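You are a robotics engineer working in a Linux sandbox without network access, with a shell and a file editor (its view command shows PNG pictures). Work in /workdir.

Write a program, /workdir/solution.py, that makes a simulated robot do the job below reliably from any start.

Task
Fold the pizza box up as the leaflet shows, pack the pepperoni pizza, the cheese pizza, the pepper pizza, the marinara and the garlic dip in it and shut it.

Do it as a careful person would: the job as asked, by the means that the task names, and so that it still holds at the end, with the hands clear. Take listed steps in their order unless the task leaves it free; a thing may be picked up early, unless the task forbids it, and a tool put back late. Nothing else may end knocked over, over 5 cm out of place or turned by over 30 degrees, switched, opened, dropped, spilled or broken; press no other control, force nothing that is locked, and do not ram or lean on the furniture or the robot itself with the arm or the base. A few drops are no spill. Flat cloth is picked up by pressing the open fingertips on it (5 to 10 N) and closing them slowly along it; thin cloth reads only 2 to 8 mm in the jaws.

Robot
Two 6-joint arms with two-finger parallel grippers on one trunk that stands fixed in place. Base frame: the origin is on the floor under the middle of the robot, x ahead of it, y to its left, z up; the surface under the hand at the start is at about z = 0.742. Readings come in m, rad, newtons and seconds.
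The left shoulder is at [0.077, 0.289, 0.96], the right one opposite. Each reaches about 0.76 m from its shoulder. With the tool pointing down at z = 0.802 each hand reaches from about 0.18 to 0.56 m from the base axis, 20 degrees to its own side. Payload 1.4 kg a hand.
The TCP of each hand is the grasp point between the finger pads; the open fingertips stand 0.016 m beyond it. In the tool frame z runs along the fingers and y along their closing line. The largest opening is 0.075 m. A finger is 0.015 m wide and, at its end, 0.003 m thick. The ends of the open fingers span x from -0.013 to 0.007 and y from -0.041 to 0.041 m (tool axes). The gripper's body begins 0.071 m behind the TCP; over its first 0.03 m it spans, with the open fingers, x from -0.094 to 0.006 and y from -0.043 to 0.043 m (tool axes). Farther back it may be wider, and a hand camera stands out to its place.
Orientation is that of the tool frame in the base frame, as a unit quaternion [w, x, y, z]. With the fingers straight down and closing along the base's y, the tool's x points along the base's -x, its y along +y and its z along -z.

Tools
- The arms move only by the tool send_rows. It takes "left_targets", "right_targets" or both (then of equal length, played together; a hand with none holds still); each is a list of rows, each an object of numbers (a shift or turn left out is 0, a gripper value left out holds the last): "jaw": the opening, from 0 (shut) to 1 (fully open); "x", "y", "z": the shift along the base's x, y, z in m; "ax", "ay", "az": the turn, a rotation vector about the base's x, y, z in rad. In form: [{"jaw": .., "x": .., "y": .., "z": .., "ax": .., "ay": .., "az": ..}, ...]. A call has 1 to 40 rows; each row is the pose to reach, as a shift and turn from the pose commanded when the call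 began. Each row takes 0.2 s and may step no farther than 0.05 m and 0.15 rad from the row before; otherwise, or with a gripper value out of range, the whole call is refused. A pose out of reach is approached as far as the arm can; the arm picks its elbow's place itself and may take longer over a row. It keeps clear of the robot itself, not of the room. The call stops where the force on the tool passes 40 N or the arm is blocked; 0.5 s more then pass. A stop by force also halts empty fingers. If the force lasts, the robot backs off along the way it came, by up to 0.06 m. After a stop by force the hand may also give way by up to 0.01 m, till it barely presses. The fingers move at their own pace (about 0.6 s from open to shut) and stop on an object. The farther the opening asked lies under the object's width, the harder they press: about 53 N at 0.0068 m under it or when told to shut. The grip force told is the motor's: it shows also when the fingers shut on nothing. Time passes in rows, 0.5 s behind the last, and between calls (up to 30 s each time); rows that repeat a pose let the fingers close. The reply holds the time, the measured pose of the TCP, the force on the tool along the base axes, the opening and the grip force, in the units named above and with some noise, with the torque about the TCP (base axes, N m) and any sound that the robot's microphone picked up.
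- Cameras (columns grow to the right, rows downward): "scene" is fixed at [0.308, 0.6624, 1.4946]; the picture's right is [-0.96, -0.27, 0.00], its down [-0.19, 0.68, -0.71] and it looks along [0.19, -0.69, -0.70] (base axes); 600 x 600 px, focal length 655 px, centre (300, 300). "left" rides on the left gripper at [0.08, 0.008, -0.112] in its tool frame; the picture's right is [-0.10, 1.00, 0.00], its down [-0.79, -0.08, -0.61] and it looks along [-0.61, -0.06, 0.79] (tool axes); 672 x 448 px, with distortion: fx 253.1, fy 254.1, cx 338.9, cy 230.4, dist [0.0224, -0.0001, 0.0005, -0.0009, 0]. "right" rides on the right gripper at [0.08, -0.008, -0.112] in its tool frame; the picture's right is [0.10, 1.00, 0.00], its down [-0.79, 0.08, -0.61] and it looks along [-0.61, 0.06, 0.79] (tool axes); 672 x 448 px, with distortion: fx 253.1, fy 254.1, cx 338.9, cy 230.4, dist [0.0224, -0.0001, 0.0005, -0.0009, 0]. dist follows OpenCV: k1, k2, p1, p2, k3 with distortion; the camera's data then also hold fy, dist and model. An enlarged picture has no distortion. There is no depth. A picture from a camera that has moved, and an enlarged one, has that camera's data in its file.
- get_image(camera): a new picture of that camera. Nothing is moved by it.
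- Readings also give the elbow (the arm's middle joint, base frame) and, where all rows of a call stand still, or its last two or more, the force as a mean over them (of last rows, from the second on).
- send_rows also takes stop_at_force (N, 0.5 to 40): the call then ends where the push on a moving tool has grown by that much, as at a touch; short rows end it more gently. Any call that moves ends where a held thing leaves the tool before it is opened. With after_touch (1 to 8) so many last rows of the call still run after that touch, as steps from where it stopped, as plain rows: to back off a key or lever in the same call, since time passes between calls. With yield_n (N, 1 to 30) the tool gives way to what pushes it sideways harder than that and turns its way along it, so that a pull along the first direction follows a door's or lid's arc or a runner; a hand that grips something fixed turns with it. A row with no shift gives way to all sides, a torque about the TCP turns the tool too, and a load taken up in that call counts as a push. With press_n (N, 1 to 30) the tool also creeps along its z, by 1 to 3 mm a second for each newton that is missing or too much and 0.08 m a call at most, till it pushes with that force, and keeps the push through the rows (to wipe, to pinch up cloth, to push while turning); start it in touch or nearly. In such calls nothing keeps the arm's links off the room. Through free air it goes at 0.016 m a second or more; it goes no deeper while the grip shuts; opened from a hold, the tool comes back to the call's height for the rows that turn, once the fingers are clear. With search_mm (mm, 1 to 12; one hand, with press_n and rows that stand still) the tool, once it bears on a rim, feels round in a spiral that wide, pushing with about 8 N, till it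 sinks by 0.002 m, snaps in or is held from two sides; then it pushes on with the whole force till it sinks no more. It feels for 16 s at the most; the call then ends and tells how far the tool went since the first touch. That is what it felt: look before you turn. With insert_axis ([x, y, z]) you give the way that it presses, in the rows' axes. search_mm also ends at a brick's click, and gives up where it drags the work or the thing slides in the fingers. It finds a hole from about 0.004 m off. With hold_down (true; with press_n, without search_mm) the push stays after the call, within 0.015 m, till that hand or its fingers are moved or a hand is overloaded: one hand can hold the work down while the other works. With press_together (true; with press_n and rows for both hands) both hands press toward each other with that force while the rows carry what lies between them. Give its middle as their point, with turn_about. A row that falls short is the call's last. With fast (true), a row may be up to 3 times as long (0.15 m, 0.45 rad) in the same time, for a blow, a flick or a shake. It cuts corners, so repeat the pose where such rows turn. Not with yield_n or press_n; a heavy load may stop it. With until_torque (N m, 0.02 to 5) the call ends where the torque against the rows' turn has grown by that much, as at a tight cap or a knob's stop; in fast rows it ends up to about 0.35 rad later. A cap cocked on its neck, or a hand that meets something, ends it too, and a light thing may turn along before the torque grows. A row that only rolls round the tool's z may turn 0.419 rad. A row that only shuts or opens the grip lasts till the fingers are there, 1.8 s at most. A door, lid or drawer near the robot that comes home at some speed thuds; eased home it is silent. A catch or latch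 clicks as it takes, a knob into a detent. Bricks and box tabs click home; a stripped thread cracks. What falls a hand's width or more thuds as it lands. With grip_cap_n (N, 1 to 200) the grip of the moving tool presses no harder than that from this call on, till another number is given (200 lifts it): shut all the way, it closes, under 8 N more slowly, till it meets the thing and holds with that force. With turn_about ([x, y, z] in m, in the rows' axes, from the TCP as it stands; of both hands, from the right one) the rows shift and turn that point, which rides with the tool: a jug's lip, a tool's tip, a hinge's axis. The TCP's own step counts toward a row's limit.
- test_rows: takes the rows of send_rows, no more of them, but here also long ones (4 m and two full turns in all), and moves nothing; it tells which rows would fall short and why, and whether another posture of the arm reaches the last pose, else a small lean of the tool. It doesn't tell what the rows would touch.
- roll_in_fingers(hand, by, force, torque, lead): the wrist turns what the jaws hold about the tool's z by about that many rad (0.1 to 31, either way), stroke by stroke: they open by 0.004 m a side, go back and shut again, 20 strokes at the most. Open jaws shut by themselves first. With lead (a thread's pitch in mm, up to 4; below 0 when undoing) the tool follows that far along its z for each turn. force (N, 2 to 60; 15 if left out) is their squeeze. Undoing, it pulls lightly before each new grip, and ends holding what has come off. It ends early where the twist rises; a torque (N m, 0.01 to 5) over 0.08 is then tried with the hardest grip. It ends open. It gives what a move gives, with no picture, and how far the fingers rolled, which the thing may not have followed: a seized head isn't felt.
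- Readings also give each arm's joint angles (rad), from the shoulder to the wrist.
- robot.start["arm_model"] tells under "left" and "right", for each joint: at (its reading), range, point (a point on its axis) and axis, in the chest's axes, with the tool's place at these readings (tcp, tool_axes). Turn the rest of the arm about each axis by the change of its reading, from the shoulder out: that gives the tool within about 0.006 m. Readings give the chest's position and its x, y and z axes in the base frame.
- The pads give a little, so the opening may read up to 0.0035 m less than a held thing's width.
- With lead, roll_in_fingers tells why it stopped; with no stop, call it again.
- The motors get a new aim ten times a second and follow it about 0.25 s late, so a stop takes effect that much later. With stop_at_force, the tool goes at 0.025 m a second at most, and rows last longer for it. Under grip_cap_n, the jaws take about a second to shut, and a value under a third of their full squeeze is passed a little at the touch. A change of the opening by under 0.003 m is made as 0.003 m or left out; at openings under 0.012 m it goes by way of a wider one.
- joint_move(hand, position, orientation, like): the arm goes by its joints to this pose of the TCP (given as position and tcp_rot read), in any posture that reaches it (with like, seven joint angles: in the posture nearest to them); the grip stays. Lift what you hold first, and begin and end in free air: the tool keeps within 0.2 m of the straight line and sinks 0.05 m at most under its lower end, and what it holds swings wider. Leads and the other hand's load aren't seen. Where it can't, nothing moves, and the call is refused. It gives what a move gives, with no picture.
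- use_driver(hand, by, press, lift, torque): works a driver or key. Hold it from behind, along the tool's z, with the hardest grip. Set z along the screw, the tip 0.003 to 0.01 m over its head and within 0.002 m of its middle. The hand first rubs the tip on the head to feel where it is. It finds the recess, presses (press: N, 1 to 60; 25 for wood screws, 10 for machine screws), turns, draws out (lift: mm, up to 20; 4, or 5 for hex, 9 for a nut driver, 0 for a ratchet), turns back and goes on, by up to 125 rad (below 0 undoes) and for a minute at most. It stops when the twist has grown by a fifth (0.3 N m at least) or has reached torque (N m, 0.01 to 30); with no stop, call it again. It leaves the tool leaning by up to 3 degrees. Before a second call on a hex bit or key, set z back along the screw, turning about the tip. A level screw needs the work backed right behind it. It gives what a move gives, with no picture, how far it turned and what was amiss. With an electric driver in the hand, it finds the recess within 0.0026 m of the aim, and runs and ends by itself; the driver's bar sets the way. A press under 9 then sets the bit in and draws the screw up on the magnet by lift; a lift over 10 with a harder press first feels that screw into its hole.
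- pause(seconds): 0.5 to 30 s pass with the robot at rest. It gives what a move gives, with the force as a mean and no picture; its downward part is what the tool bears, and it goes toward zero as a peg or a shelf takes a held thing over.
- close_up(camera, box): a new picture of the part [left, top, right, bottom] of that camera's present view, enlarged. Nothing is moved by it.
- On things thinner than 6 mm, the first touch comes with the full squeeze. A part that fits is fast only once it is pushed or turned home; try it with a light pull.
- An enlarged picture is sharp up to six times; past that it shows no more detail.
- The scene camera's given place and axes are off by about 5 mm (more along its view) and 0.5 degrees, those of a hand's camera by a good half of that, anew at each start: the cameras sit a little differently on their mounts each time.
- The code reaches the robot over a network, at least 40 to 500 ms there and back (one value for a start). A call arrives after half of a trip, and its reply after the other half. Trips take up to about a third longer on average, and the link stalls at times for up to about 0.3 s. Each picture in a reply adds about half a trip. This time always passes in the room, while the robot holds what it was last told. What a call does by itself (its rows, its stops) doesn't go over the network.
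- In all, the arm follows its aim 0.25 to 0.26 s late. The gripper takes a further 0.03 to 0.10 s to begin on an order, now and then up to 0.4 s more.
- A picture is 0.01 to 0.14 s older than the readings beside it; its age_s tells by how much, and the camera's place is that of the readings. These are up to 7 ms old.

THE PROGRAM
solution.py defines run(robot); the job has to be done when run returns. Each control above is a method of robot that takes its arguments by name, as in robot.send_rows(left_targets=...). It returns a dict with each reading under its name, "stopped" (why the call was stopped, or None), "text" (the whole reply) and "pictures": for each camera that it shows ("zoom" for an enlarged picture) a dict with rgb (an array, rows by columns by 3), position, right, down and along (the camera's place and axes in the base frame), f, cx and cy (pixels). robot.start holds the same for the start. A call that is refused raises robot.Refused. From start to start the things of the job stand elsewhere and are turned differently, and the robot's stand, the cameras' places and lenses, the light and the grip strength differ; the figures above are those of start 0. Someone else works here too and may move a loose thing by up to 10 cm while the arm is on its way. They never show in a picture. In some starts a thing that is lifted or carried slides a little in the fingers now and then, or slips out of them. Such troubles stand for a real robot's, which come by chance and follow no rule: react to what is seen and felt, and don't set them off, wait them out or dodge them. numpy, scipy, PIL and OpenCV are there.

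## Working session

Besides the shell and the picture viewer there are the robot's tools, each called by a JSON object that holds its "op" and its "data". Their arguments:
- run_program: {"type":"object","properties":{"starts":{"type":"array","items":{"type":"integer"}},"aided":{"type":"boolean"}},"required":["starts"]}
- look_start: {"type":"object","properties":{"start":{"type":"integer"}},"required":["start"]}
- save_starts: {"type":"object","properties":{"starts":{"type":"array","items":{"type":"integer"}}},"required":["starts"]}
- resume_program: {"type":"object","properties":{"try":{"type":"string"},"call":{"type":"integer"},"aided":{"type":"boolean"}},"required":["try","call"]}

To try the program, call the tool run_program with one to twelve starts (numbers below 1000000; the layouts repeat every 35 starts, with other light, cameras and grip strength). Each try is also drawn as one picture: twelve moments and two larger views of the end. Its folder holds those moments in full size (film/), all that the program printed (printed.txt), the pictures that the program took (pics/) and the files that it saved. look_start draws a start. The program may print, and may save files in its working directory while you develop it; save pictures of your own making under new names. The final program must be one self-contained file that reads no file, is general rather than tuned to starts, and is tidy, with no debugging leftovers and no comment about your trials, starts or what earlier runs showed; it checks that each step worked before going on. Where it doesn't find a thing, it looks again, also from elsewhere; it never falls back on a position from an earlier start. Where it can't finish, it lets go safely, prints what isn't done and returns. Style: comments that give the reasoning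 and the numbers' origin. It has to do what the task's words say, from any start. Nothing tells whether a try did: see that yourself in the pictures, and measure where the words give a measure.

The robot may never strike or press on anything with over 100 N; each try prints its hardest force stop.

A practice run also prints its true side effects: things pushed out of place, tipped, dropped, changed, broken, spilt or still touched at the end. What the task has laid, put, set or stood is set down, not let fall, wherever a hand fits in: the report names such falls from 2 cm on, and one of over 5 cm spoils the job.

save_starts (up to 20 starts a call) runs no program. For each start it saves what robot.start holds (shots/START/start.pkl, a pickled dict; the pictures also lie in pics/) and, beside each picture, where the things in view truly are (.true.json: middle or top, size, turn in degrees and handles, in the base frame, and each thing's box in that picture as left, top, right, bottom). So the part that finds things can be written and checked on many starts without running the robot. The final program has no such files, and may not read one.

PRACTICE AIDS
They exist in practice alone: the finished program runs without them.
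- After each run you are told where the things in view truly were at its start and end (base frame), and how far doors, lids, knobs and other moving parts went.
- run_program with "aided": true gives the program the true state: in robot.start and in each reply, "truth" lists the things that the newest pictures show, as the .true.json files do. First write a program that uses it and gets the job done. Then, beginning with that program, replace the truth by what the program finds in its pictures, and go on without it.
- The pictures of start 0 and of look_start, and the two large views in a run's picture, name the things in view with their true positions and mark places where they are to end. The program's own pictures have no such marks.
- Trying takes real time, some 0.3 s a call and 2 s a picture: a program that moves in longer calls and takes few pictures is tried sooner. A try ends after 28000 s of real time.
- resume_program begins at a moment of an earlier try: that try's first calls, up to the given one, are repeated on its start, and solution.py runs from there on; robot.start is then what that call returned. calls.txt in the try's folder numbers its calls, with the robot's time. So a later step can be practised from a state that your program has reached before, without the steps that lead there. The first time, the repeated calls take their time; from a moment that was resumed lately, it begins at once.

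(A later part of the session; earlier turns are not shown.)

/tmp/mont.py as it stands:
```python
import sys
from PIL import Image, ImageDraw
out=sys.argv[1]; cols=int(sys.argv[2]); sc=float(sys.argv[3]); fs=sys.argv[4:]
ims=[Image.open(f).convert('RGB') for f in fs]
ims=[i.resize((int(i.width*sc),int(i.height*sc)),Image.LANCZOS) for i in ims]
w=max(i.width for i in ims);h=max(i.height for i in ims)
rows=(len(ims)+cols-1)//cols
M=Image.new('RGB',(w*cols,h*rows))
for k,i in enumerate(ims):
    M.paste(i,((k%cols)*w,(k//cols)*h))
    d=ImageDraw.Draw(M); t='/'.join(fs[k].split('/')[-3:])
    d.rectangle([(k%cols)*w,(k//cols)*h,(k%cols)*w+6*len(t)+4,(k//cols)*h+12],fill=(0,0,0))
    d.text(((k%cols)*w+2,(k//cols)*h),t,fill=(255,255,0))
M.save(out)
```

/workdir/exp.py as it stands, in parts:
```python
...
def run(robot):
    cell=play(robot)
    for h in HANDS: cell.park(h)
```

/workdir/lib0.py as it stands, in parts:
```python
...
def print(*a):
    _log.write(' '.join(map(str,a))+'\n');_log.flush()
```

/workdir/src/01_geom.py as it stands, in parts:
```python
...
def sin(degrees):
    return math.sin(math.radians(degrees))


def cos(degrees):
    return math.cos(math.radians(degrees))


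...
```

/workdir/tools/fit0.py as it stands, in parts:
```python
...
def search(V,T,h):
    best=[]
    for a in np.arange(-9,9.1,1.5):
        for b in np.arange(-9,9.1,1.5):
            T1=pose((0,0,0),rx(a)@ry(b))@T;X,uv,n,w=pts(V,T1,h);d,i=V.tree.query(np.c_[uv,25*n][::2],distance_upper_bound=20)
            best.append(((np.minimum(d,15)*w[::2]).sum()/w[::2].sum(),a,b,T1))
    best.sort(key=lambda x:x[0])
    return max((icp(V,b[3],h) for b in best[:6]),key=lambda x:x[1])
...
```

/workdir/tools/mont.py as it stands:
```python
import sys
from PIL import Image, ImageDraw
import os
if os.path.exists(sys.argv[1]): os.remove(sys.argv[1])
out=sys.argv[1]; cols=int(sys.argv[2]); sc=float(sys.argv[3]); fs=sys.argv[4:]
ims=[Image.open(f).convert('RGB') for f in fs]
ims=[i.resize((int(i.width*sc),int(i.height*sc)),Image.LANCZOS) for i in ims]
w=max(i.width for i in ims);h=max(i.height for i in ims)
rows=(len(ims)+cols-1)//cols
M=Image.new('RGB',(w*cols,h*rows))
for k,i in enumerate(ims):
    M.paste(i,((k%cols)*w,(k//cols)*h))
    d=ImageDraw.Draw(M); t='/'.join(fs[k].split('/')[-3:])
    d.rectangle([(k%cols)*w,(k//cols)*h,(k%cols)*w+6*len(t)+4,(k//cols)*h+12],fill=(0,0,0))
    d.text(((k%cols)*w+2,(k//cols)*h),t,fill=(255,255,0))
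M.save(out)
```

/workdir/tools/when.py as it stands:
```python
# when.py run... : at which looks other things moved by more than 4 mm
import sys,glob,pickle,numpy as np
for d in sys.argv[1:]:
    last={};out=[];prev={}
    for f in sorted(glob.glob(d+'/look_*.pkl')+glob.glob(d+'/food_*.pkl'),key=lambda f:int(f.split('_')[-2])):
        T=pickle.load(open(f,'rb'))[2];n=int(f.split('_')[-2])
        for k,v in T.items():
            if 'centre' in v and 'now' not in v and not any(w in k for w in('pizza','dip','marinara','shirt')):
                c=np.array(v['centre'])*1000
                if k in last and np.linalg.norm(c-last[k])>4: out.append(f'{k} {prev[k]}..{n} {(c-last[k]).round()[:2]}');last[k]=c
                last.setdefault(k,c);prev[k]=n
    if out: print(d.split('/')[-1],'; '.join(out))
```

```bash
cd /workdir && python3 tools/when.py runs/087_start49 | tail -20; cat tools/food.py | head -40; cat src/dev.py; ls runs/087_start49 | grep -v '^fit\|^look' | tr '\n' ' '
```

```text
# food.py glob... : the food finder on saved pictures, against the truth
import os;os.environ["OPENBLAS_NUM_THREADS"]="1"
exec(open('/workdir/tools/replay.py').read().split("if __name__")[0])
from multiprocessing import Pool
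F={'rough':[0]}
def tell_food(n,fits): F[n]=fits
def one(f):
    try: b,v,T=load_look(f)
    except Exception: return []
    if not any(n in T for n in FOOD) or 'left_tcp_rot' not in b.reading: return []
    if 'look' in f and not b.see_box(v): return []
    mid=np.mean([T[n]['centre'] for n in FOOD if n in T],0)*1000;t0=time.time()
    F['all']=[];found=find_food(b,v,{n:pose(np.array(T[n]['centre'])*1000+(0,0,-10)+np.array({'7':(10,3,0),'5':(-4,2,0),'10':(-1,4,1),'16':(4,0,0)}.get(f.split('start')[1].split('/')[0],0))+np.array(eval(os.environ.get('O','2,-3,1'))),rz(T[n]['yaw']+2)) for n in FOOD if n in T},mid,260)
    if '-r' in sys.argv:
        for n,sc,r,p in F['all']:
            if sc>.55 and os.environ['N'] in n: print(f[9:-4],n,'%.2f'%sc,' '.join('%.3f'%x for x in r),n in T and np.linalg.norm(p-1000*np.array(T[n]['centre']))<30)
    pass;out=[];cam=b.camera(v)[0]
    for n in FOOD:
        sc=sorted((s for s,_ in F[n]),reverse=True)+[0,0]
        if n not in T:
            if n in found: out.append((f,n,-1,sc[0],sc[1],np.r_[found[n][:3,3],0],0))
            continue
        c=np.array(T[n]['centre'])*1000;c[2]-=T[n]["size"][2]*500;P=pose(c,rz(T[n]['yaw']));s=FOOD[n]
        pts=apply(P,np.c_[s.points,np.full(len(s.points),s.level)])
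        vis=(v.within(v.project(apply(inverse(cam),pts)))&~np.any([hides(*p,cam[:3,3],pts,1) for p in b.robot_solids(v.camera)+b.box_solids()],0)).mean()
        d=np.r_[found[n][:3,3]-c,np.degrees(rotvec(found[n][:3,:3]@P[:3,:3].T)[2])*(s is not DIP)] if n in found else None
        if d is not None: d[:3]-={'7':(10,3,0),'5':(-4,2,0),'10':(-1,4,1),'16':(4,0,0)}.get(f.split('start')[1].split('/')[0],0)
        out.append((f,n,vis,sc[0],sc[1],d,cam[:3,3]-c))
    return out
if __name__=='__main__':
    R=sum(Pool(2).map(one,sorted(sum((glob.glob(g) for g in sys.argv[1:] if g[0]!='-'),[]))),[])
    for f,n,vis,s,s2,d,e in R:
        bad=(d is None and vis>.85 and np.hypot(*e[:2])<1.2*e[2]) or d is not None and (np.abs(d).max()>float(os.environ.get('D',9)))
        if '-q' not in sys.argv and bad or '-v' in sys.argv and d is not None: print(f[f.index('runs')+5:-4].replace('start',''),n,f'vis {vis:.2f} s {s:.2f}/{s2:.2f}',d,np.round(e))
    if 'N' in os.environ: R=[r for r in R if os.environ['N'] in r[1]]
    print(len(R),'found',sum(r[5] is not None for r in R))
    G=[r for r in R if r[2]>.85 and np.hypot(*r[6][:2])<1.2*r[6][2]];ok=[r for r in G if r[5] is not None and np.abs(r[5][:3]).max()<9]
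    print('due',len(G),'ok',len(ok),'scores',np.round(np.sort([r[3] for r in ok])[:11:2]*100),'false',np.round(np.sort([r[3] for r in R if r[5] is not None and np.abs(r[5][:3]).max()>12])[::-1][:8]*100),'second',np.round(np.sort([r[4] for r in R])[::-1][:4]*100),'rms',np.sqrt(np.mean([r[5][:3]**2 for r in ok],0)))

# ======================= development only =======================
import pickle as _pk, os as _os, time as _time
np.set_printoptions(precision=1,suppress=True,linewidth=220)
_log=open('log.txt','w'); _S={'n':0,'calls':0,'truth':{},'cell':None}
def note(*a):
    _log.write(' '.join(f'{x:.2f}' if isinstance(x,(float,np.floating)) else str(x) for x in a)+'\n');_log.flush()
_N={'left side':'left','right side':'right','front wall':'front','wall top':'top','inner wall':'inner','back wall':'back','left lid wing':'left flap','right lid wing':'right flap','front flap':'lip','lid flap':'lip'}
def _sh(n): return {'left':'L','right':'R'}.get(n,''.join(w[0] for w in n.split()) if ' ' in n else n)
class Spy:
    def __init__(s,r): s._r=r; s.start=r.start; s.Refused=r.Refused; s._t(r.start)
    def _t(s,r):
        _S['truth']={_N.get(n:=x['name'].replace('pizza box ',''),n):x for x in r.get('truth',[])}
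    def __getattr__(s,n):
        def f(**k):
            r=getattr(s._r,n)(**k);_S['calls']+=1;s._t(r)
            for l in r['text'].split('\n'):
                if any(w in l for w in('sound','click','heard','thud','left the','slip','reach','stopped')): note('  TEXT',l)
            return r
        return f
def truth(full=False):
    T=_S['truth'];b=T.get('pizza box')
    now={_sh(k):(f"{v['now']:.0f}" if abs(v['now'])>2.5 else '0') for k,v in sorted(T.items()) if 'now' in v}
    if b: now['box']='(%.0f %.0f %.0f y%.0f t%.0f)'%(*np.array(b['centre'])*1000,b['yaw']+90,b['tilt'])
    old=_S.setdefault('told',{});out=' '.join(f'{k}={v}' for k,v in now.items() if old.get(k,'0')!=v or(full and v!='0'));old.update(now)
    return 'T '+out if out else ''
def est(b): return f"E {b['box'][[0,1,2,5]]} "+' '.join(f'{_sh(k)}={b[k]:.0f}'+'?'*(k in b.vague()) for k in sorted(CREASES) if abs(b[k])>2.5)
def show(cell,h,t='',finger=0):
    b=cell.belief;a=cell.arms[h];want=apply(inverse(b.box)@a.step.tool,TIP+(0,finger*a.step.gap/2,0));r=b.reading
    note(f"#{_S['calls']} {t} {h[0]} tip",cell.tip(h,finger),'err',cell.tip(h,finger)-want,'rot',np.degrees(rotvec(b.tool(h)[:3,:3]@a.step.tool[:3,:3].T))@b.box[:3,:3],'F',np.array(r[h+'_ft_force']),f"gap {b.gap(h):.1f}/{r[h+'_finger_force']:.1f}",truth())
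def tell_fit(self,view):
    _S['q'].append(f'{self.share:.2f}'+','.join(map(_sh,self.doubted[:3])))
    im=view.rgb[...,::-1].copy();l=self.outline(view,np.arange(len(EDGE_POINT)),self.robot_solids(view.camera))
    for p,s in zip(l.pixels,self.support(view,l)): cv2.circle(im,(int(p[0]*8),int(p[1]*8)),7,(255,0,0) if s>.5 else (0,0,255),-1,cv2.LINE_AA,3)
    cv2.imwrite(f"fit_{_S['calls']:03}_{view.camera}.jpg",im)
_see=Belief.see_box
def _see_box(self,view,*a):
    n=f"{_S['calls']:03}_{view.camera}";_S['q']=[]
    pre=(self.state.copy(),self.covariance.copy(),{k:v for k,v in self.reading.items() if k!='pictures'})
    _pk.dump((pre,{k:v for k,v in view.__dict__.items() if k!='tree'},_S['truth'],{k:v for k,v in _S['start'].items() if k!='pictures'}),open(f'look_{n}.pkl','wb'))
    ok=_see(self,view,*a)
    e,t=errs(self) if ok else "LOST",truth()
    if e or t or len(_S['q'])>1 or self.share<.85: note(f"  look {n} q={'/'.join(_S['q'])}",e,t)
    return ok
Belief.see_box=_see_box
def snap(cell,p=(0,0,20),r=130,cam='scene'):
    v=cell.close_up(apply(cell.belief.box,p),r) if cam=='scene' else cell.picture(cam)
    cv2.imwrite(f"snap_{_S['calls']:03}.jpg",v.rgb[...,::-1]);note('  snap',_S['calls'],truth())
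def mark(cell,name):
    cell.belief.reading=cell.robot.pause(seconds=.5)
    d={k:v for k,v in cell.__dict__.items() if k not in('robot','belief','arms','scene')};d['_locked']=cell.belief.locked
    _pk.dump((_S['start'],cell.belief.state,cell.belief.covariance,{h:(a.command,a.joints,a.heading,tuple(a.step)) for h,a in cell.arms.items()},d,_S['calls']),open(f'mark_{name}.pkl','wb'))
    note('MARK',name,'call',_S['calls'],'t',cell.belief.reading['time'])
def begin(robot,saved=None):
    robot=Spy(robot);_S['start']=now=robot.start
    if saved is None: return Cell(robot)
    robot.start,x,P,arms,d,_S['calls']=_pk.load(open(saved,'rb'));_S['start']=robot.start
    cell=Cell(robot);cell.__dict__.update(d);b=cell.belief;b.state,b.covariance,b.reading=x,P,now;b.locked=d.get('_locked',set())
    for h,a in cell.arms.items(): a.command,a.joints,a.heading,s=arms[h];a.step=Step(*s);a.step=a.step._replace(push=np.r_[a.step.push,0,0,0][:6])
    return cell
def zoomtip(cell,h,box=(270,140,410,233)):
    im=cell.robot.close_up(camera=h,box=list(box))['pictures']['zoom']['rgb'];cv2.imwrite(f"snap_{_S['calls']:03}.jpg",np.asarray(im)[...,::-1])
def brief(a):
    if isinstance(a,dict): return '{'+' '.join(f'{_sh(k)}:{brief(v)}' for k,v in a.items())+'}'
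    if isinstance(a,(tuple,list)): return '('+' '.join(map(brief,a))+')'
    if isinstance(a,np.ndarray): return brief(list(a[:3,3] if len(a)==4 and a.ndim>1 else 100*a[:,2] if a.ndim>1 else a))
    return f'{a:.0f}' if isinstance(a,(float,np.floating)) else str(a)[:30]
def guarded(f):
    def run(robot):
        try: f(robot)
        except Exception:
            import traceback;note(traceback.format_exc()[-700:])
    return run
def errs(b):
    T=_S['truth'];out=[f"{_sh(k)}={b[k]:.0f}{'?'*(k in b.vague())}"+(f"({T[k]['now']:.0f})" if k in T else '') for k in CREASES if k in b.vague() or k in T and abs(b[k]-T[k]['now'])>3.5]
    if 'pizza box' in T:
        t=T['pizza box'];d=b['box'][[0,1,2,5]]-[*np.array(t['centre'])*1000,t['yaw']+90]
        if np.abs(d-_S.get('d',0)).max()>2.5: out.append(f'dbox={d}');_S['d']=d
    elif not T: return est(b)
    return 'E '+' '.join(out) if out else ''
def play(robot,first=0,last=99,saved=None):
    cell=begin(robot,saved)
    if not saved: survey(cell);mark(cell,'0')
    for i,job in list(enumerate(jobs(cell)))[first:last]:
        insist(cell,job);mark(cell,str(i+1))
    return cell

F={'rough':0}
def tell_food(n,fits): F[n]=fits
def keep(cell,view):
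    b=cell.belief
    pre=(b.state.copy(),b.covariance.copy(),{k:v for k,v in b.reading.items() if k!='pictures'})
    _pk.dump((pre,{k:v for k,v in view.__dict__.items() if k!='tree'},_S['truth'],{k:v for k,v in _S['start'].items() if k!='pictures'}),open(f"food_{_S['calls']:03}_{view.camera}.pkl",'wb'))
_nf=note_food
def note_food(cell,view,*a):
    keep(cell,view);r=_nf(cell,view,*a);T=_S['truth'];out=[];cv2.imwrite(f"food_{_S['calls']:03}.jpg",view.rgb[...,::-1])
    for n in sorted(r):
        s=n[:7].strip()+'%.2f'%max(f[0] for f in F[n])
        if n in T:
            c=np.array(T[n]['centre'])*1000-(0,0,T[n]['size'][2]*500);d=cell.food[n][:3,3]-c
            if n in cell.packed and 'pizza box' in T:
                t=T['pizza box'];q=apply(inverse(pose(np.array(t['centre'])*1000,rz(t['yaw']+90))),c);d=cell.packed[n][:3,3]-q
                if np.abs(q-_S.get(n,0)).max()>2: s+=f"@{brief(q)}y{T[n]['yaw']-t['yaw']-90:.0f}";_S[n]=q
            if np.abs(d).max()>3.5: s+='d'+brief(d)
        out.append(s)
    note(f"  food {_S['calls']}{view.camera[0]}",*out);return r
calls.txt film film.png food_021.jpg food_021_left.pkl food_023.jpg food_023_left.pkl food_025.jpg food_025_left.pkl food_576.jpg food_576_left.pkl food_583.jpg food_583_right.pkl food_599.jpg food_599_right.pkl food_603.jpg food_603_left.pkl food_615.jpg food_615_left.pkl food_631.jpg food_631_right.pkl food_635.jpg food_635_left.pkl food_642.jpg food_642_left.pkl food_658.jpg food_658_right.pkl food_662.jpg food_662_left.pkl food_665.jpg food_665_left.pkl food_678.jpg food_678_right.pkl food_682.jpg food_682_left.pkl food_685.jpg food_685_left.pkl food_698.jpg food_698_right.pkl food_816_left.pkl food_919_left.pkl food_929_right.pkl log.txt mark_0.pkl mark_1.pkl mark_10.pkl mark_11.pkl mark_12.pkl mark_13.pkl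 mark_14.pkl mark_15.pkl mark_16.pkl mark_17.pkl mark_2.pkl mark_3.pkl mark_4.pkl mark_5.pkl mark_6.pkl mark_7.pkl mark_8.pkl mark_9.pkl mark_swung.pkl pics printed.txt snap_237.jpg snap_528.jpg snap_567.jpg snap_587.jpg snap_619.jpg snap_647.jpg snap_669.jpg snap_689.jpg snap_737.jpg snap_744.jpg snap_761.jpg snap_774.jpg snap_791.jpg snap_804.jpg snap_812.jpg snap_842.jpg snap_844.jpg snap_852.jpg snap_869.jpg snap_882.jpg snap_900.jpg snap_907.jpg snap_915.jpg solution.py 
```

```bash
cd /workdir && grep -h "  food" runs/087_start49/log.txt | tail -4 | cut -c1-250; cat > tools/inbox.py <<'EOF'
# inbox.py run... : true food places in the true box frame from each food_*.pkl / look_*.pkl (only when they change)
import sys,glob,pickle,numpy as np,re
for r in sys.argv[1:]:
    last={}
    for f in sorted(glob.glob(r+'/food_*.pkl')+glob.glob(r+'/look_*.pkl'),key=lambda f:int(re.search(r'_(\d+)_',f.split('/')[-1])[1])):
        n=int(re.search(r'_(\d+)_',f.split('/')[-1])[1])
        if n<500: continue
        T=pickle.load(open(f,'rb'))[2]
        if 'pizza box' not in T: continue
        b=T['pizza box'];a=np.radians(b['yaw']+90);R=np.array([[np.cos(a),np.sin(a),0],[-np.sin(a),np.cos(a),0],[0,0,1]]);out=[]
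        for k,t in sorted(T.items()):
            if any(w in k for w in('pizza','marinara','garlic')) and 'box' not in k and 'centre' in t:
                p=R@(np.array(t['centre'])-b['centre'])*1000
                if abs(p[1])<95 and abs(p[0])<80 and np.abs(p-last.get(k,0)).max()>1.5: last[k]=p;out.append('%s(%.0f %.0f %.0f)'%(k[:7],*p))
        if out: print(r[-7:],n,*out)
EOF
python3 tools/inbox.py runs/087_start49; cd runs/087_start49; python3 ../../tools/mont.py /tmp/m.png 3 0.8 snap_744.jpg snap_761.jpg snap_774.jpg snap_900.jpg snap_907.jpg food_698.jpg
```

```text
  food 678r cheese1.12 garlic1.12 marinar1.12@(-35 -42 2)y2 pepper0.99@(30 -59 2)y179 peppero0.86
  food 682l cheese1.11 garlic1.12 marinar1.08 pepper1.12d(-2 2 4) peppero1.02
  food 685l garlic1.12
  food 698r garlic1.12@(-35 39 2)y1 marinar1.12 pepper1.12 peppero1.11@(31 46 2)y2
start49 589 pepper (15 -38 73)
start49 599 pepper (24 -48 11)
start49 621 cheese (13 7 71)
start49 631 cheese (32 -9 11) pepper (27 -58 11)
start49 649 peppero(14 52 72)
start49 658 peppero(27 47 11)
start49 671 marinar(-34 -37 77)
start49 678 marinar(-35 -42 12) pepper (30 -59 11)
start49 691 garlic (-32 38 74)
start49 698 garlic (-35 39 12) peppero(31 46 11)
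start49 711 garlic (-35 41 12)
start49 745 pepper (28 -59 11) peppero(28 47 11)
start49 816 garlic (-38 39 12) marinar(-37 -42 12)
start49 853 garlic (-46 40 12) marinar(-40 -42 12) pepper (26 -59 11) peppero(19 47 11)
```

View /tmp/m.png

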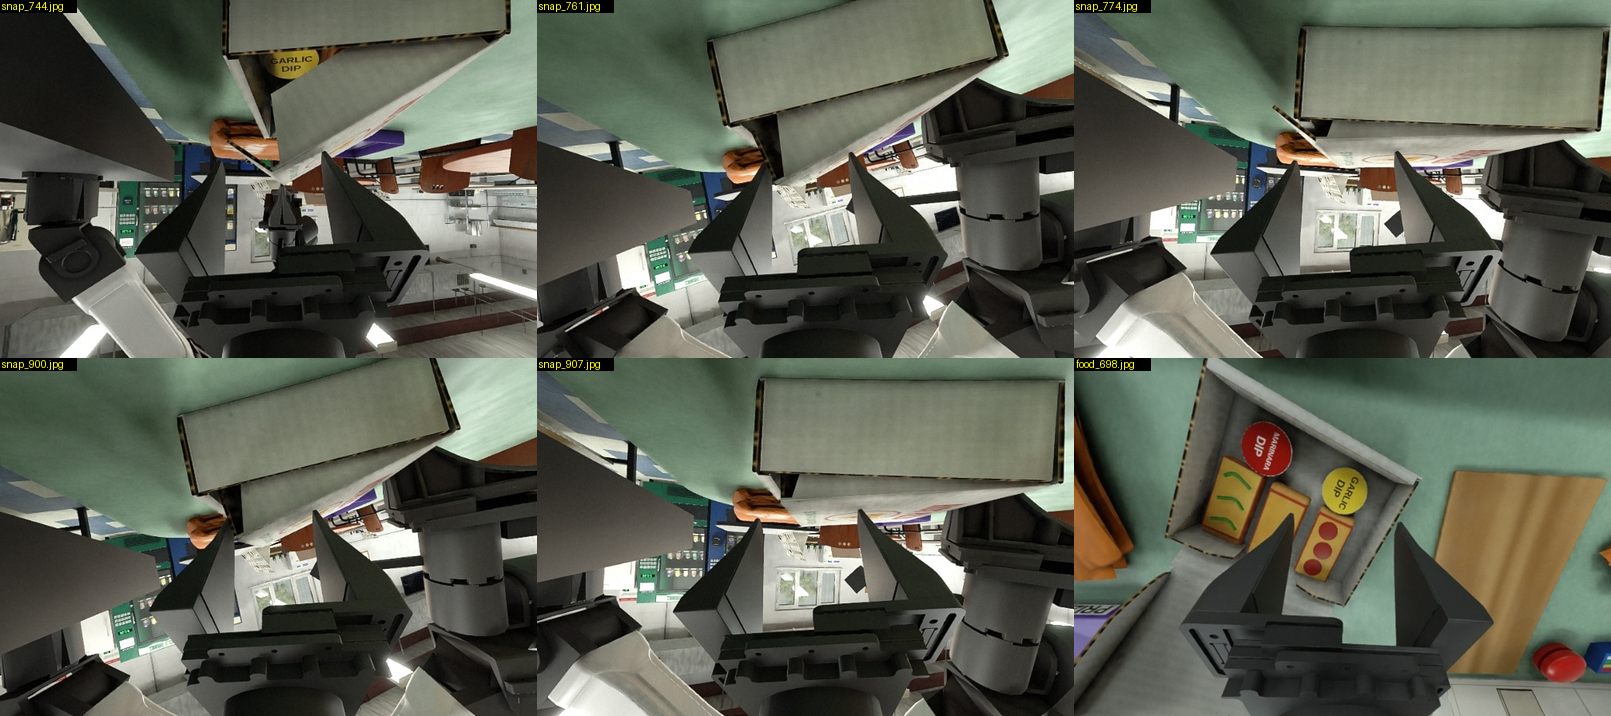

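```bash
cd /workdir && cat > tools/tuck.py <<'EOF'
import sys,glob,re
for r in sorted(sum((glob.glob(f'runs/{a}_start*') for a in sys.argv[1:]),[])):
    try: L=open(r+'/log.txt').read().split('\n')
    except Exception: continue
    T={};k=-1;out=''
    for l in L:
        if ' T ' in l:
            t=l.split(' T ')[1];T.update(re.findall(r'(\w+)=(\(.*?\)|-?\d+)',t))
        if ' stop ' in l:
            k=0;e=re.search(r'err \[\s*(\S+)',l)[1];x0=float(T.get('box','(0').split()[0][1:]);out+=f'\n{r[5:].replace("_start","/")} stop{e:>5}'
        elif ' work ' in l and 0<=k<3:
            k+=1
            if k>1:
                p=re.search(r'work \[(.*?)\]',l)[1].split();e=re.search(r'err \[(.*?)\]',l)[1].split()
                out+=f" | P{p[0]:>4},{p[2]:>4} e{e[0]:>4},{e[2]:>4} b{T.get('back')} l{T.get('lid')} lip{T.get('lip'):>3} dx{float(T.get('box','(0').split()[0][1:])-x0:.0f}"
    print(out,end='')
EOF
python3 tools/tuck.py 080 081 082 083 087
```

```text
082/4 stop  0.3 | P 3.1,-1.1 e-0.7, 1.1 b84 l70 lip 90 dx2 | P  4.,-2.2 e-0.4,-1.6 b86 l82 lip 93 dx3
083/35 stop -1.8 | P 3.2,-1.2 e 0.9, 1.7 b88 l66 lip 98 dx2 | P 3.3,-1.7 e 0.6,-0.9 b88 l79 lip102 dx2
083/36 stop -2.3 | P 2.6, -1. e-0.5, 3.4 b88 l64 lip 97 dx0 | P 3.2,-2.2 e 0.3, 0.2 b88 l78 lip103 dx0
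083/39 stop  -2. | P 2.7,-0.8 e-1.4, 2.2 b86 l68 lip 93 dx0 | P 3.6,-2.2 e-0.1,-0.5 b86 l81 lip 99 dx0
083/42 stop -0.2 | P 2.6,-0.7 e-0.5, 2.3 b84 l69 lip 94 dx0 | P 3.3,-2.6 e 0.8,-0.2 b86 l80 lip103 dx1
083/44 stop  1.6 | P 2.8,-1.4 e 2.1, 2.4 b84 l69 lip 97 dx1 | P 2.6,-2.1 e 1.7, 0.9 b86 l80 lip 99 dx2
083/47 stop  2.4 | P 2.4,-0.3 e 0.5, 3.1 b84 l69 lip 91 dx1 | P 2.9,-1.9 e 1.6, 0.2 b86 l81 lip 96 dx3
083/48 stop  2.4 | P 2.6, 0.3 e-0.3, 2.5 b85 l70 lip 89 dx1 | P  3.,-0.2 e 0.8,-0.3 b86 l81 lip 95 dx2
083/50 stop  -3. | P 2.7,-0.8 e 0.2, 2.5 b85 l68 lip 96 dx0 | P  3.,-1.5 e 0.7,-0.6 b86 l80 lip101 dx1
083/52 stop -3.4 | P 2.9,-3.3 e  2., 5.7 b90 l61 lip 97 dx0 | P 3.4,-3.3 e 0.6, 4.6 b90 l74 lip 99 dx0
083/52 stop -3.8 | P 2.4,-0.8 e-1.1, 0.4 b84 l71 lip 92 dx1 | P  3.,-1.4 e-0.5,-1.1 b86 l82 lip 96 dx2
083/53 stop -1.5 | P 2.6,-0.4 e-1.1, 1.4 b84 l70 lip 93 dx1 | P 3.4,-1.5 e  0.,  0. b86 l80 lip 97 dx2
083/54 stop -0.6 | P 2.7,-0.8 e 1.7, 1.8 b84 l70 lip 96 dx2 | P  3.,-2.1 e 0.8,-0.1 b86 l81 lip 96 dx4
087/37 stop -4.8 | P 2.7,-0.2 e-1.1, 0.1 b88 l66 lip101 dx0 | P 3.2,-0.5 e -0.,-1.5 b88 l80 lip106 dx0
087/38 stop  -0. | P 2.5, 0.7 e 1.5, 2.4 b85 l68 lip 98 dx0 | P 2.5,-0.1 e 1.4, 1.3 b86 l80 lip106 dx1
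087/40 stop  1.1 | P 2.5, 0.2 e 1.2, 1.4 b86 l68 lip 96 dx4 | P 2.3, 0.2 e 1.5, 0.7 b86 l80 lip 99 dx4
087/41 stop -0.3 | P 2.2, 0.6 e-0.9, 1.4 b86 l68 lip 90 dx0 | P 3.1,-0.8 e 0.7,-1.2 b86 l81 lip 98 dx0
087/43 stop  -5. | P 1.2,-3.3 e 5.3, 0.5 b88 l81 lip 67 dx1 | P -1.,-3.9 e 0.5, 6.5 b90 l85 lip 43 dx1
087/45 stop -2.9 | P 3.2, -1. e-0.2, 0.7 b87 l67 lip 96 dx3 | P 3.7,-1.8 e 0.6,-0.7 b87 l80 lip101 dx3
087/46 stop  0.7 | P 2.3, 0.1 e 1.4, 2.2 b84 l69 lip 97 dx1 | P 2.4,-0.7 e 1.1,  0. b86 l80 lip101 dx2
087/49 stop  3.2 | P 2.5,-0.3 e 0.3, 0.5 b85 l71 lip 87 dx3 | P 2.8,-2.1 e 0.6, 4.6 b86 l78 lip 90 dx4
087/49 stop  2.3 | P 2.4, -1. e  0., 1.1 b84 l70 lip 87 dx4 | P 3.9,-4.1 e-0.7, 5.1 b86 l78 lip 88 dx5
087/51 stop -0.2 | P 2.4,-0.2 e 0.5, 2.4 b85 l68 lip 98 dx0 | P 2.6,-0.7 e 1.2,-1.2 b86 l81 lip102 dx0
087/70 stop -3.1 | P 0.4,-0.5 e 6.3,-0.3 b88 l82 lip 65 dx2 | P-1.7,-1.9 e 1.1, 6.9 b90 l85 lip 42 dx2
087/71 stop -2.9 | P 2.9,-1.2 e-0.1, 0.5 b89 l65 lip101 dx0 | P 3.3,-1.7 e-0.1, 0.4 b89 l78 lip102 dx0
```

```bash
cd /workdir && sed -n 1,75p src/02_box.py
```

```text
# ---------------------------------------------------------------------------------------------
# The box. Its frame lies in the middle of the base, half way through the card, with x toward
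# the lid and y to the left. The outlines are those of the flat blank, measured from above.
# ---------------------------------------------------------------------------------------------

CARD = 3.0
HALF_X, HALF_Y = 76.5, 91.5    # the creases round the base
WALL = 49.5                    # from a wall's crease to its upper edge
LID = 144.0                    # from the lid's crease to that of its front flap, the lip
EAR_X = 73.5                   # the ears' creases


def mirrored(half):
    return half + [(x, -y) for x, y in reversed(half)]


def blank_panels():
    """name: (parent, a point of the crease, the crease's axis, convex outline)."""
    panels = {
        "base": (None, (0, 0), (0, 0), mirrored([(76.5, 91.5), (-76.5, 91.5)])),
        "front": ("base", (-76.5, 0), (0, 1), mirrored([(-76.5, 93.2), (-125.8, 93.2)])),
        "top": ("front", (-125.8, 0), (0, 1), mirrored([(-125.8, 89), (-132.5, 89)])),
        "inner": ("top", (-132.5, 0), (0, 1), mirrored([(-132.5, 89), (-179.3, 86)])),
        "back": ("base", (76.5, 0), (0, -1), mirrored([(126, 92), (76.5, 92)])),
        "lid": ("back", (126, 0), (0, -1), mirrored([(270, 88), (126, 88)])),
        "lip": ("lid", (270, 0), (0, -1), mirrored([(313, 70.5), (270, 83.3)])),
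    }
    for side, s in (("left", 1), ("right", -1)):
        ear = [(73.5, 95.3), (132, 95.3), (132, 129.2), (112, 139.2), (73.5, 139.2)]
        flap = [(134, 88), (136, 96.5), (141, 104), (149.5, 111.7), (163, 120.6), (179, 128.7),
                (248.5, 128.7), (265.5, 88)]
        panels[side] = ("base", (0, s * 91.5), (s, 0),
                        [(75, s * 91.5), (75, s * 141.2), (-75, s * 141.2), (-75, s * 91.5)])
        panels[side + " back ear"] = (side, (73.5, 0), (0, -1), [(x, s * y) for x, y in ear])
        panels[side + " front ear"] = (side, (-73.5, 0), (0, 1), [(-x, s * y) for x, y in ear])
        panels[side + " flap"] = ("lid", (0, s * 86.7), (s, 0), [(x, s * y) for x, y in flap])
    return panels


PANELS = blank_panels()
CREASES = [name for name in PANELS if name != "base"]


@lru_cache(2000)
def hinged(name, angle):
    _, point, axis, _ = PANELS[name]
    return about(np.r_[point, 0.0], np.radians(angle) * np.r_[axis, 0.0])


def panel_poses(angles):
    """For each panel, the motion that takes it from the flat blank to the folded box."""
    poses = {"base": np.eye(4)}
    for name in CREASES:
        poses[name] = poses[PANELS[name][0]] @ hinged(name, angles[name])
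    return poses


def sides_of(outline):
    """Start, end and outward normal of each side of a convex outline."""
    start = np.array(outline, float)
    end = np.roll(start, -1, 0)
    normal = unit((end - start)[:, ::-1] * [1, -1])
    normal *= np.sign(np.sum(normal * (start - start.mean(0)), 1))[:, None]
    return start, end, normal


PANEL_SIDES = {name: sides_of(panel[3]) for name, panel in PANELS.items()}


def outside(name, points):
    """How far points of the blank's plane lie outside a panel (below 0 inside it)."""
    start, _, normal = PANEL_SIDES[name]
    return (points[..., :2] @ normal.T - np.sum(start * normal, 1)).max(-1)
```

```bash
cd /workdir && cat src/09_fold.py
```

```text
# ---------------------------------------------------------------------------------------------
# Moving the box about by a side wall. The wrists bend little, so each part of the job needs the
# box at its own distance.
# ---------------------------------------------------------------------------------------------

Grip = namedtuple("Grip", "along radius slant flip depth skew")


def pinch_step(belief, name, grip, folds, skew=0.0, spare=0.0):
    """The hand on a panel, with the creases at these angles.

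    The fingers cross the panel's edge at (along, radius) of its crease's frame and reach that
    depth over it, slanted in its plane from square to the crease. With a skew the panel stands
    across the jaws: its edge on the outer pad, and the inner fingertip on its face.
    """
    frame = (belief.panel(name, folds) @ crease_frame(name, grip.along)
             @ pose((0, grip.radius, -CARD / 2), rx(skew - 90) @ ry(grip.slant)))
    gap = grip.depth * cos(grip.slant) * np.tan(np.radians(skew)) + CARD / cos(skew)
    return fingers_at(frame, (0, -gap / 2, -grip.depth), rz(grip.flip), min(gap + spare, OPEN),
                      squeeze=not spare, folds=folds)


def spaced(first, last, spacing=15):
    return np.linspace(first, last, 2 + int(abs(last - first) / spacing))


def carry_path(belief, wall, grip, stages):
    """Hold the box by a wall and take it through these poses and crease angles."""
    around = pinch_step(belief, wall, grip, {}, spare=20)
    held = [pinch_step(belief, wall, grip, stage) for stage in [{}, *stages]]
    free = pinch_step(belief, wall, grip, stages[-1], spare=20)
    return [drawn_back(around, grip.depth + 20), around], held, [free, drawn_back(free, grip.depth + 20)]


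def take_wall(cell, options):
    """Pinch a side wall. Gives the hand and the rest of the best of these carrying paths."""
    hand, make = cell.reach_for(options, touching=HANDS)
    near, held, leave = make()
    cell.move(hand, near, speed=60)
    cell.move(hand, held[:1], rest=4, grip_cap_n=50)
    cell.check_pinch(hand)
    return hand, held[1:], leave


def slide_path(belief, wall, grip, goal):
    return carry_path(belief, wall, grip, [{"box": between(belief.box, goal, share)} for share in (0.5, 1)])


def slide_options(belief, goal):
    """The hand grips toward the back, where the middle of the box's weight lies."""
    return [(abs(along - 40) / 30 + abs(slant) / 15, partial(slide_path, belief, wall, Grip(s * along, WALL, slant, flip, 23, 0), goal))
            for (wall, s), along, slant, flip in itertools.product(zip(HANDS, (1, -1)), (0, -35, 35), (0, -15, 15, -30, 30), (0, 180))
            if belief[wall] > 60]


def slide_box(cell, goal):
    hand, held, leave = take_wall(cell, slide_options(cell.belief, goal))
    cell.move(hand, held, speed=80)
    cell.work(hand, held[-1:], most=4)
    cell.move(hand, leave, speed=80)
    cell.belief.put_box(goal)
    cell.belief.box_may_slide(6)
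    cell.inspect(hand)


def in_lane(cell, x, yaw=None, left=0):
    """A pose of the box on its first line or to the left of it, with its middle this far ahead of the robot."""
    place = cell.lane @ pose(((x - cell.lane[0, 3]) / cell.lane[0, 0], left, 0))
    return pose((*place[:2, 3], cell.belief["box"][2]), place[:3, :3] if yaw is None else rz(yaw))


def make_room(cell, places, rate, leeway=40):
    """Slide the box to the place that a task rates best. The first is preferred, and so is staying within its leeway."""
    belief, here = cell.belief, cell.belief.box
    least, best = np.inf, here
    for place in [here, *places]:
        cost = 10 * np.linalg.norm(place[:2, 3] - places[0][:2, 3]) / leeway + 10 * (place is not here)
        if cost < least:
            belief.put_box(place)
            cost += rate(limit=min(least - cost, cell.TOO_TIGHT))[0]
            belief.put_box(here)
        if cost < least and place is not here:
            cost += cell.choose(slide_options(belief, place), HANDS)[0]
        if cost < least:
            least, best = cost, place
    if best is not here:
        slide_box(cell, best)


def approach(cell, distance, leeway, *task, **more):
    """Bring the box to about this distance, or to wherever a task has room, and reach for it."""
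    places = [in_lane(cell, distance + share * leeway) for share in (0, -0.5, 0.5, -1, 1, 1.5)]
    make_room(cell, places, partial(cell.choose, *task, **more), leeway)
    return cell.reach_for(*task, **more)


# ---------------------------------------------------------------------------------------------
# Folding. A crease takes about 0.15 N m. Pushed with a fingertip, that bends the soft arm by
# centimetres; turned in a pinch, by a degree. So flaps are pinched wherever the wrist allows.
# ---------------------------------------------------------------------------------------------

KEPT = 0.6       # the share of a bend that a crease keeps ...
SETTING = 30     # ... when it has been held for so many seconds
FARTHEST = 155   # a crease bends no farther
ENOUGH_TO_PINCH = 25    # a flatter flap gives the jaws too little lever to stand it up


def prise_path(belief, name, tilt, along, lean, flip, dip):
    """One fingertip pins the blank, the other pad catches a flap's edge, and the hand tips over.

    The outer tip first dips to the table, which is a card's thickness or 2.3 degrees lower. Card slips at
    0.4 of its load, so the arm pushes inward to share the squeeze between the pinning tip and the table.
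    """
    frame, width = belief.box @ crease_frame(name, along), width_of(name)
    gap, spare, force = OPEN - 1, 5, 28
    pin = np.array([0, spare + width - gap, CARD / 2 + 5.5 * sin(abs(lean))])

    def step(angle, span, down=0, inward=0):
        step = fingers_at(frame, pin + rx(angle) @ (0, span / 2, 0), rx(angle) @ ry(lean) @ rz(flip), span)
        return bearing_on(step, apply(frame, pin + (0, 12 * (angle < 0), 0)), frame[:3, :3] @ (0, -inward, -down))

    def gripping(angle, inward):
        span = -pin[1] * cos(angle) + np.sqrt(width ** 2 - (pin[1] * sin(angle)) ** 2)
        return step(angle, span, force, inward)._replace(gap=span - 18)

    over, free = step(-dip, gap), step(tilt, gap)
    lift = [gripping(share * tilt, 6.5 - 2 * share) for share in (0, 0.5, 1)]
    return ([raised(over, 25), raised(over, 8)], [over, step(-dip, gap, force)], [gripping(-dip, 8.5)], lift,
            [step(tilt, gap, force), free, raised(free, 25)])


def prise(cell, name, places, distance, dip):
    """Bend a flap that lies too flat to be pinched. It gains about 18 degrees each time."""
    belief = cell.belief
    options = [(abs(along) / 30 + abs(lean), partial(prise_path, belief, name, 27, along, lean, flip, dip))
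               for along, lean, flip in itertools.product(places, (0, -12, 12), (0, 180))]
    hand, make = approach(cell, *distance, options, touching=(name, PANELS[name][0]))
    near, down, catch, lift, leave = make()
    cell.settle(hand, near[1:])
    cell.move(hand, down, speed=50)
    cell.move(hand, catch, rest=2, grip_cap_n=19)
    cell.move(hand, lift, speed=70)
    cell.wait(SETTING)
    show(cell,hand,'lifted')    # DEV
    cell.move(hand, leave[:1], speed=20, rest=2)
    cell.move(hand, leave[1:], speed=80, rest=1)
    belief.box_may_slide(5)
    belief.assume(name, belief[name] + 18, 10)
    # This view is along the crease. From over the box's middle, two angles can look alike.
    belief.see_box(cell.picture(hand))
    belief.box_may_slide(3)
    cell.inspect(hand)


def fold_path(belief, name, grip, farthest, others, weight_at=None, pressed=0):
    """Turn a panel in a pinch while other creases go to their angles, and keep a point of the box pressed down.

    Where the hand can't lie flat enough, the jaws ease and the upper fingertip presses the panel down for the last degrees.
    """
    first, final = belief[name], KEPT * farthest

    def step(angle, share, skew=0.0):
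        folds = {other: belief[other] + share * (goal - belief[other]) for other, goal in others.items()}
        step = pinch_step(belief, name, grip, {**folds, name: angle}, skew)
        return step if weight_at is None or skew else bearing_on(step, apply(belief.box, weight_at), (0, 0, -4))

    around = pinch_step(belief, name, grip, {}, grip.skew, 18 + 10 * sin(grip.slant) ** 2)
    shut = pinch_step(belief, name, grip, {}, grip.skew)
    upright = [step(first + grip.skew - skew, 0, skew) for skew in spaced(grip.skew, 0)[1:]]
    angles = spaced(first + grip.skew, farthest - pressed)[1:]
    over = [step(angle, number / len(angles)) for number, angle in enumerate(angles, 1)]
    last = max(final, first + grip.skew)
    back = [step(angle, 1) for angle in spaced(farthest - pressed, last)[1:]]
    if pressed:    # half way between straight down and square to the panel, neither the fingertip nor the box slides
        force = 15 * unit(belief.panel(name, {name: farthest})[:3, 2] - (0, 0, 1))
        loaded = bearing_on(over[-1], apply(over[-1].tool, TIP), force)
        eased = raised(loaded, -7)._replace(gap=CARD + 3 + grip.depth * sin(pressed), push=loaded.push, squeeze=False)
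        over, back = over + [loaded, eased], [loaded, over[-1]] + back
    free = pinch_step(belief, name, grip, {**others, name: final}, last - final, 30)
    return ([drawn_back(around, grip.depth + 20), around], [shut] + upright, over,
            back + [raised(back[-1], 0), free, drawn_back(free, grip.depth + 20)])


def fold(cell, name, hand, make, grip_force):
    """Pinch a flap, bend it beyond its place and hold it while the crease sets."""
    belief = cell.belief
    near, upright, over, leave = make()
    cell.settle(hand, near)
    cell.move(hand, upright[:1], rest=2, grip_cap_n=25)
    cell.move(hand, upright[1:], speed=50, rest=2)
    belief.loosen(name, 15)    # it is sought anew if the pinch has missed
    cell.check_pinch(hand)
    cell.move(hand, over, speed=90, grip_cap_n=grip_force)
    show(cell,hand,'over')    # DEV
    cell.wait(SETTING)
    show(cell,hand,'set')    # DEV
    cell.move(hand, leave, speed=90)
    belief.box_may_slide(6)
    for crease, angle in leave[-1].folds.items():
        belief.assume(crease, angle, 10 if carries(name, crease) or crease in belief.row_of(name) else 3)
    cell.inspect(hand)


def fold_flap(cell, name, farthest, attempt):
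    """Fold a side wall or one of the lid's flaps, which has to lie well within reach for that."""
    belief, width = cell.belief, width_of(name)
    ends = far_edge(name)[:, 0]
    places = np.unique(np.clip((0, -25, 25, -50, 50), ends.min() + 6, ends.max() - 6))
    distance = (400, 80) if name in HANDS else (252, 20)
    for error in np.roll((0, -0.9, 0.9), -attempt):    # the wrist's true tilt is uncertain by a degree
        if belief[name] < ENOUGH_TO_PINCH:
            prise(cell, name, places, distance, (3.3 if name == "lip" else 4.1) + error)
    if belief[name] < ENOUGH_TO_PINCH:
        return
    ears = {ear: -22 for ear in CREASES if PANELS[ear][0] == name}    # they meet the blank and bend back
    options = []
    # The side flaps have half a millimetre to spare inside the walls, so they need all the bend there is.
    endings = [(0, 10), (0, 14)] if "flap" in name else [(0, 0), (3, 0), (6, 0)]
    for along, slant, flip, lean, less, (short, pressed) in itertools.product(
            places, (0, -12, 12, -20, 20, -28, 28), (0, 180), (0, 8, -8, 16), (0, 3, 6), endings):
        depth = max(min(width * sin(belief[name]) - 2, 20) - less, 10)
        grip = Grip(along, width, slant, flip, depth, max(0, 90 - lean - belief[name]))
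        if grip.skew <= 90 - ENOUGH_TO_PINCH:
            options.append((abs(along) / 30 + abs(slant) / 8 + abs(lean) / 8 + less + 2 * short + pressed / 2,
                            partial(fold_path, belief, name, grip, farthest - short, ears, None, pressed)))
    fold(cell, name, *approach(cell, *distance, options, [name]), 40)


def fold_ear(cell, name, farthest, attempt):
    """Turn an ear in by its upper edge; where the wrist can't turn that far, a part of the way."""
    belief, wall = cell.belief, PANELS[name][0]
    up = np.sign(crease_frame(name)[1, 0] * crease_frame(name)[1, 3])    # the way along the crease to the top edge
    options = [(abs(slant) / 8 + less / 3 + (radius - 40) / 4 + skew / 3,
                partial(fold_path, belief, name, Grip(up * 22, radius, up * 90 + slant, flip, depth, skew),
                        min(farthest + 3 * attempt, FARTHEST + 3) - less, {wall: 88}, crease_frame(wall)[:3, 3]))
               for (radius, depth), slant, flip, skew, less
               in itertools.product(((40, 23), (49, 21)), (0, -15, 15), (0, 180), (0, 12, 22), (0, 8, 25, 45, 60, 75, 88))
               if KEPT * (farthest - less) > belief[name] + 12 or less == 0]
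    fold(cell, name, *approach(cell, 400, 60, options, [name], held=ANYWHERE), 45)


def tipped(box, crease, angle):
    """The box's pose when it is tipped over one of the base's creases."""
    frame = crease_frame(crease)
    return box @ about(frame[:3, 3], -np.radians(angle) * frame[:3, 0])


def tip_path(belief, wall, grip, crease, farthest):
    first, final = belief[crease], 0.5 * farthest
    stages = [{"box": tipped(belief.box, crease, angle), crease: max(angle, first)} for angle in spaced(0, farthest)[1:]]
    stages += [{"box": tipped(belief.box, crease, angle), crease: max(angle, final)} for angle in spaced(farthest, 0)[1:]]
    return carry_path(belief, wall, grip, stages)


def tip_box(cell, crease, farthest, distance, hold):
    """Tip the box by a side wall, so that the table bends the panels beyond a crease."""
    belief = cell.belief
    options = [(abs(along) / 30 + abs(slant) / 15 + less,
                partial(tip_path, belief, wall, Grip(along, WALL, slant, flip, 28, 0), crease, farthest - less))
               for wall, along, slant, flip, less in itertools.product(HANDS, (0, -35, 35), (0, -15, 15, -30, 30, -48, 48), (0, 180), (0, 10, 20))]
    make_room(cell, [in_lane(cell, distance + more) for more in (0, -30, 30)], partial(cell.choose, options, HANDS))
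    hand, held, leave = take_wall(cell, options)
    cell.move(hand, held[:len(held) // 2], speed=80)
    show(cell,hand,'tipped');snap(cell,r=250)    # DEV
    cell.wait(hold)
    cell.move(hand, held[len(held) // 2:] + leave, speed=80)
    belief.box_may_slide(8)
    for name in belief.row_of(crease):
        belief.loosen(name, 3)
    belief.assume(crease, leave[-1].folds[crease], 10)
    cell.inspect(hand)
```

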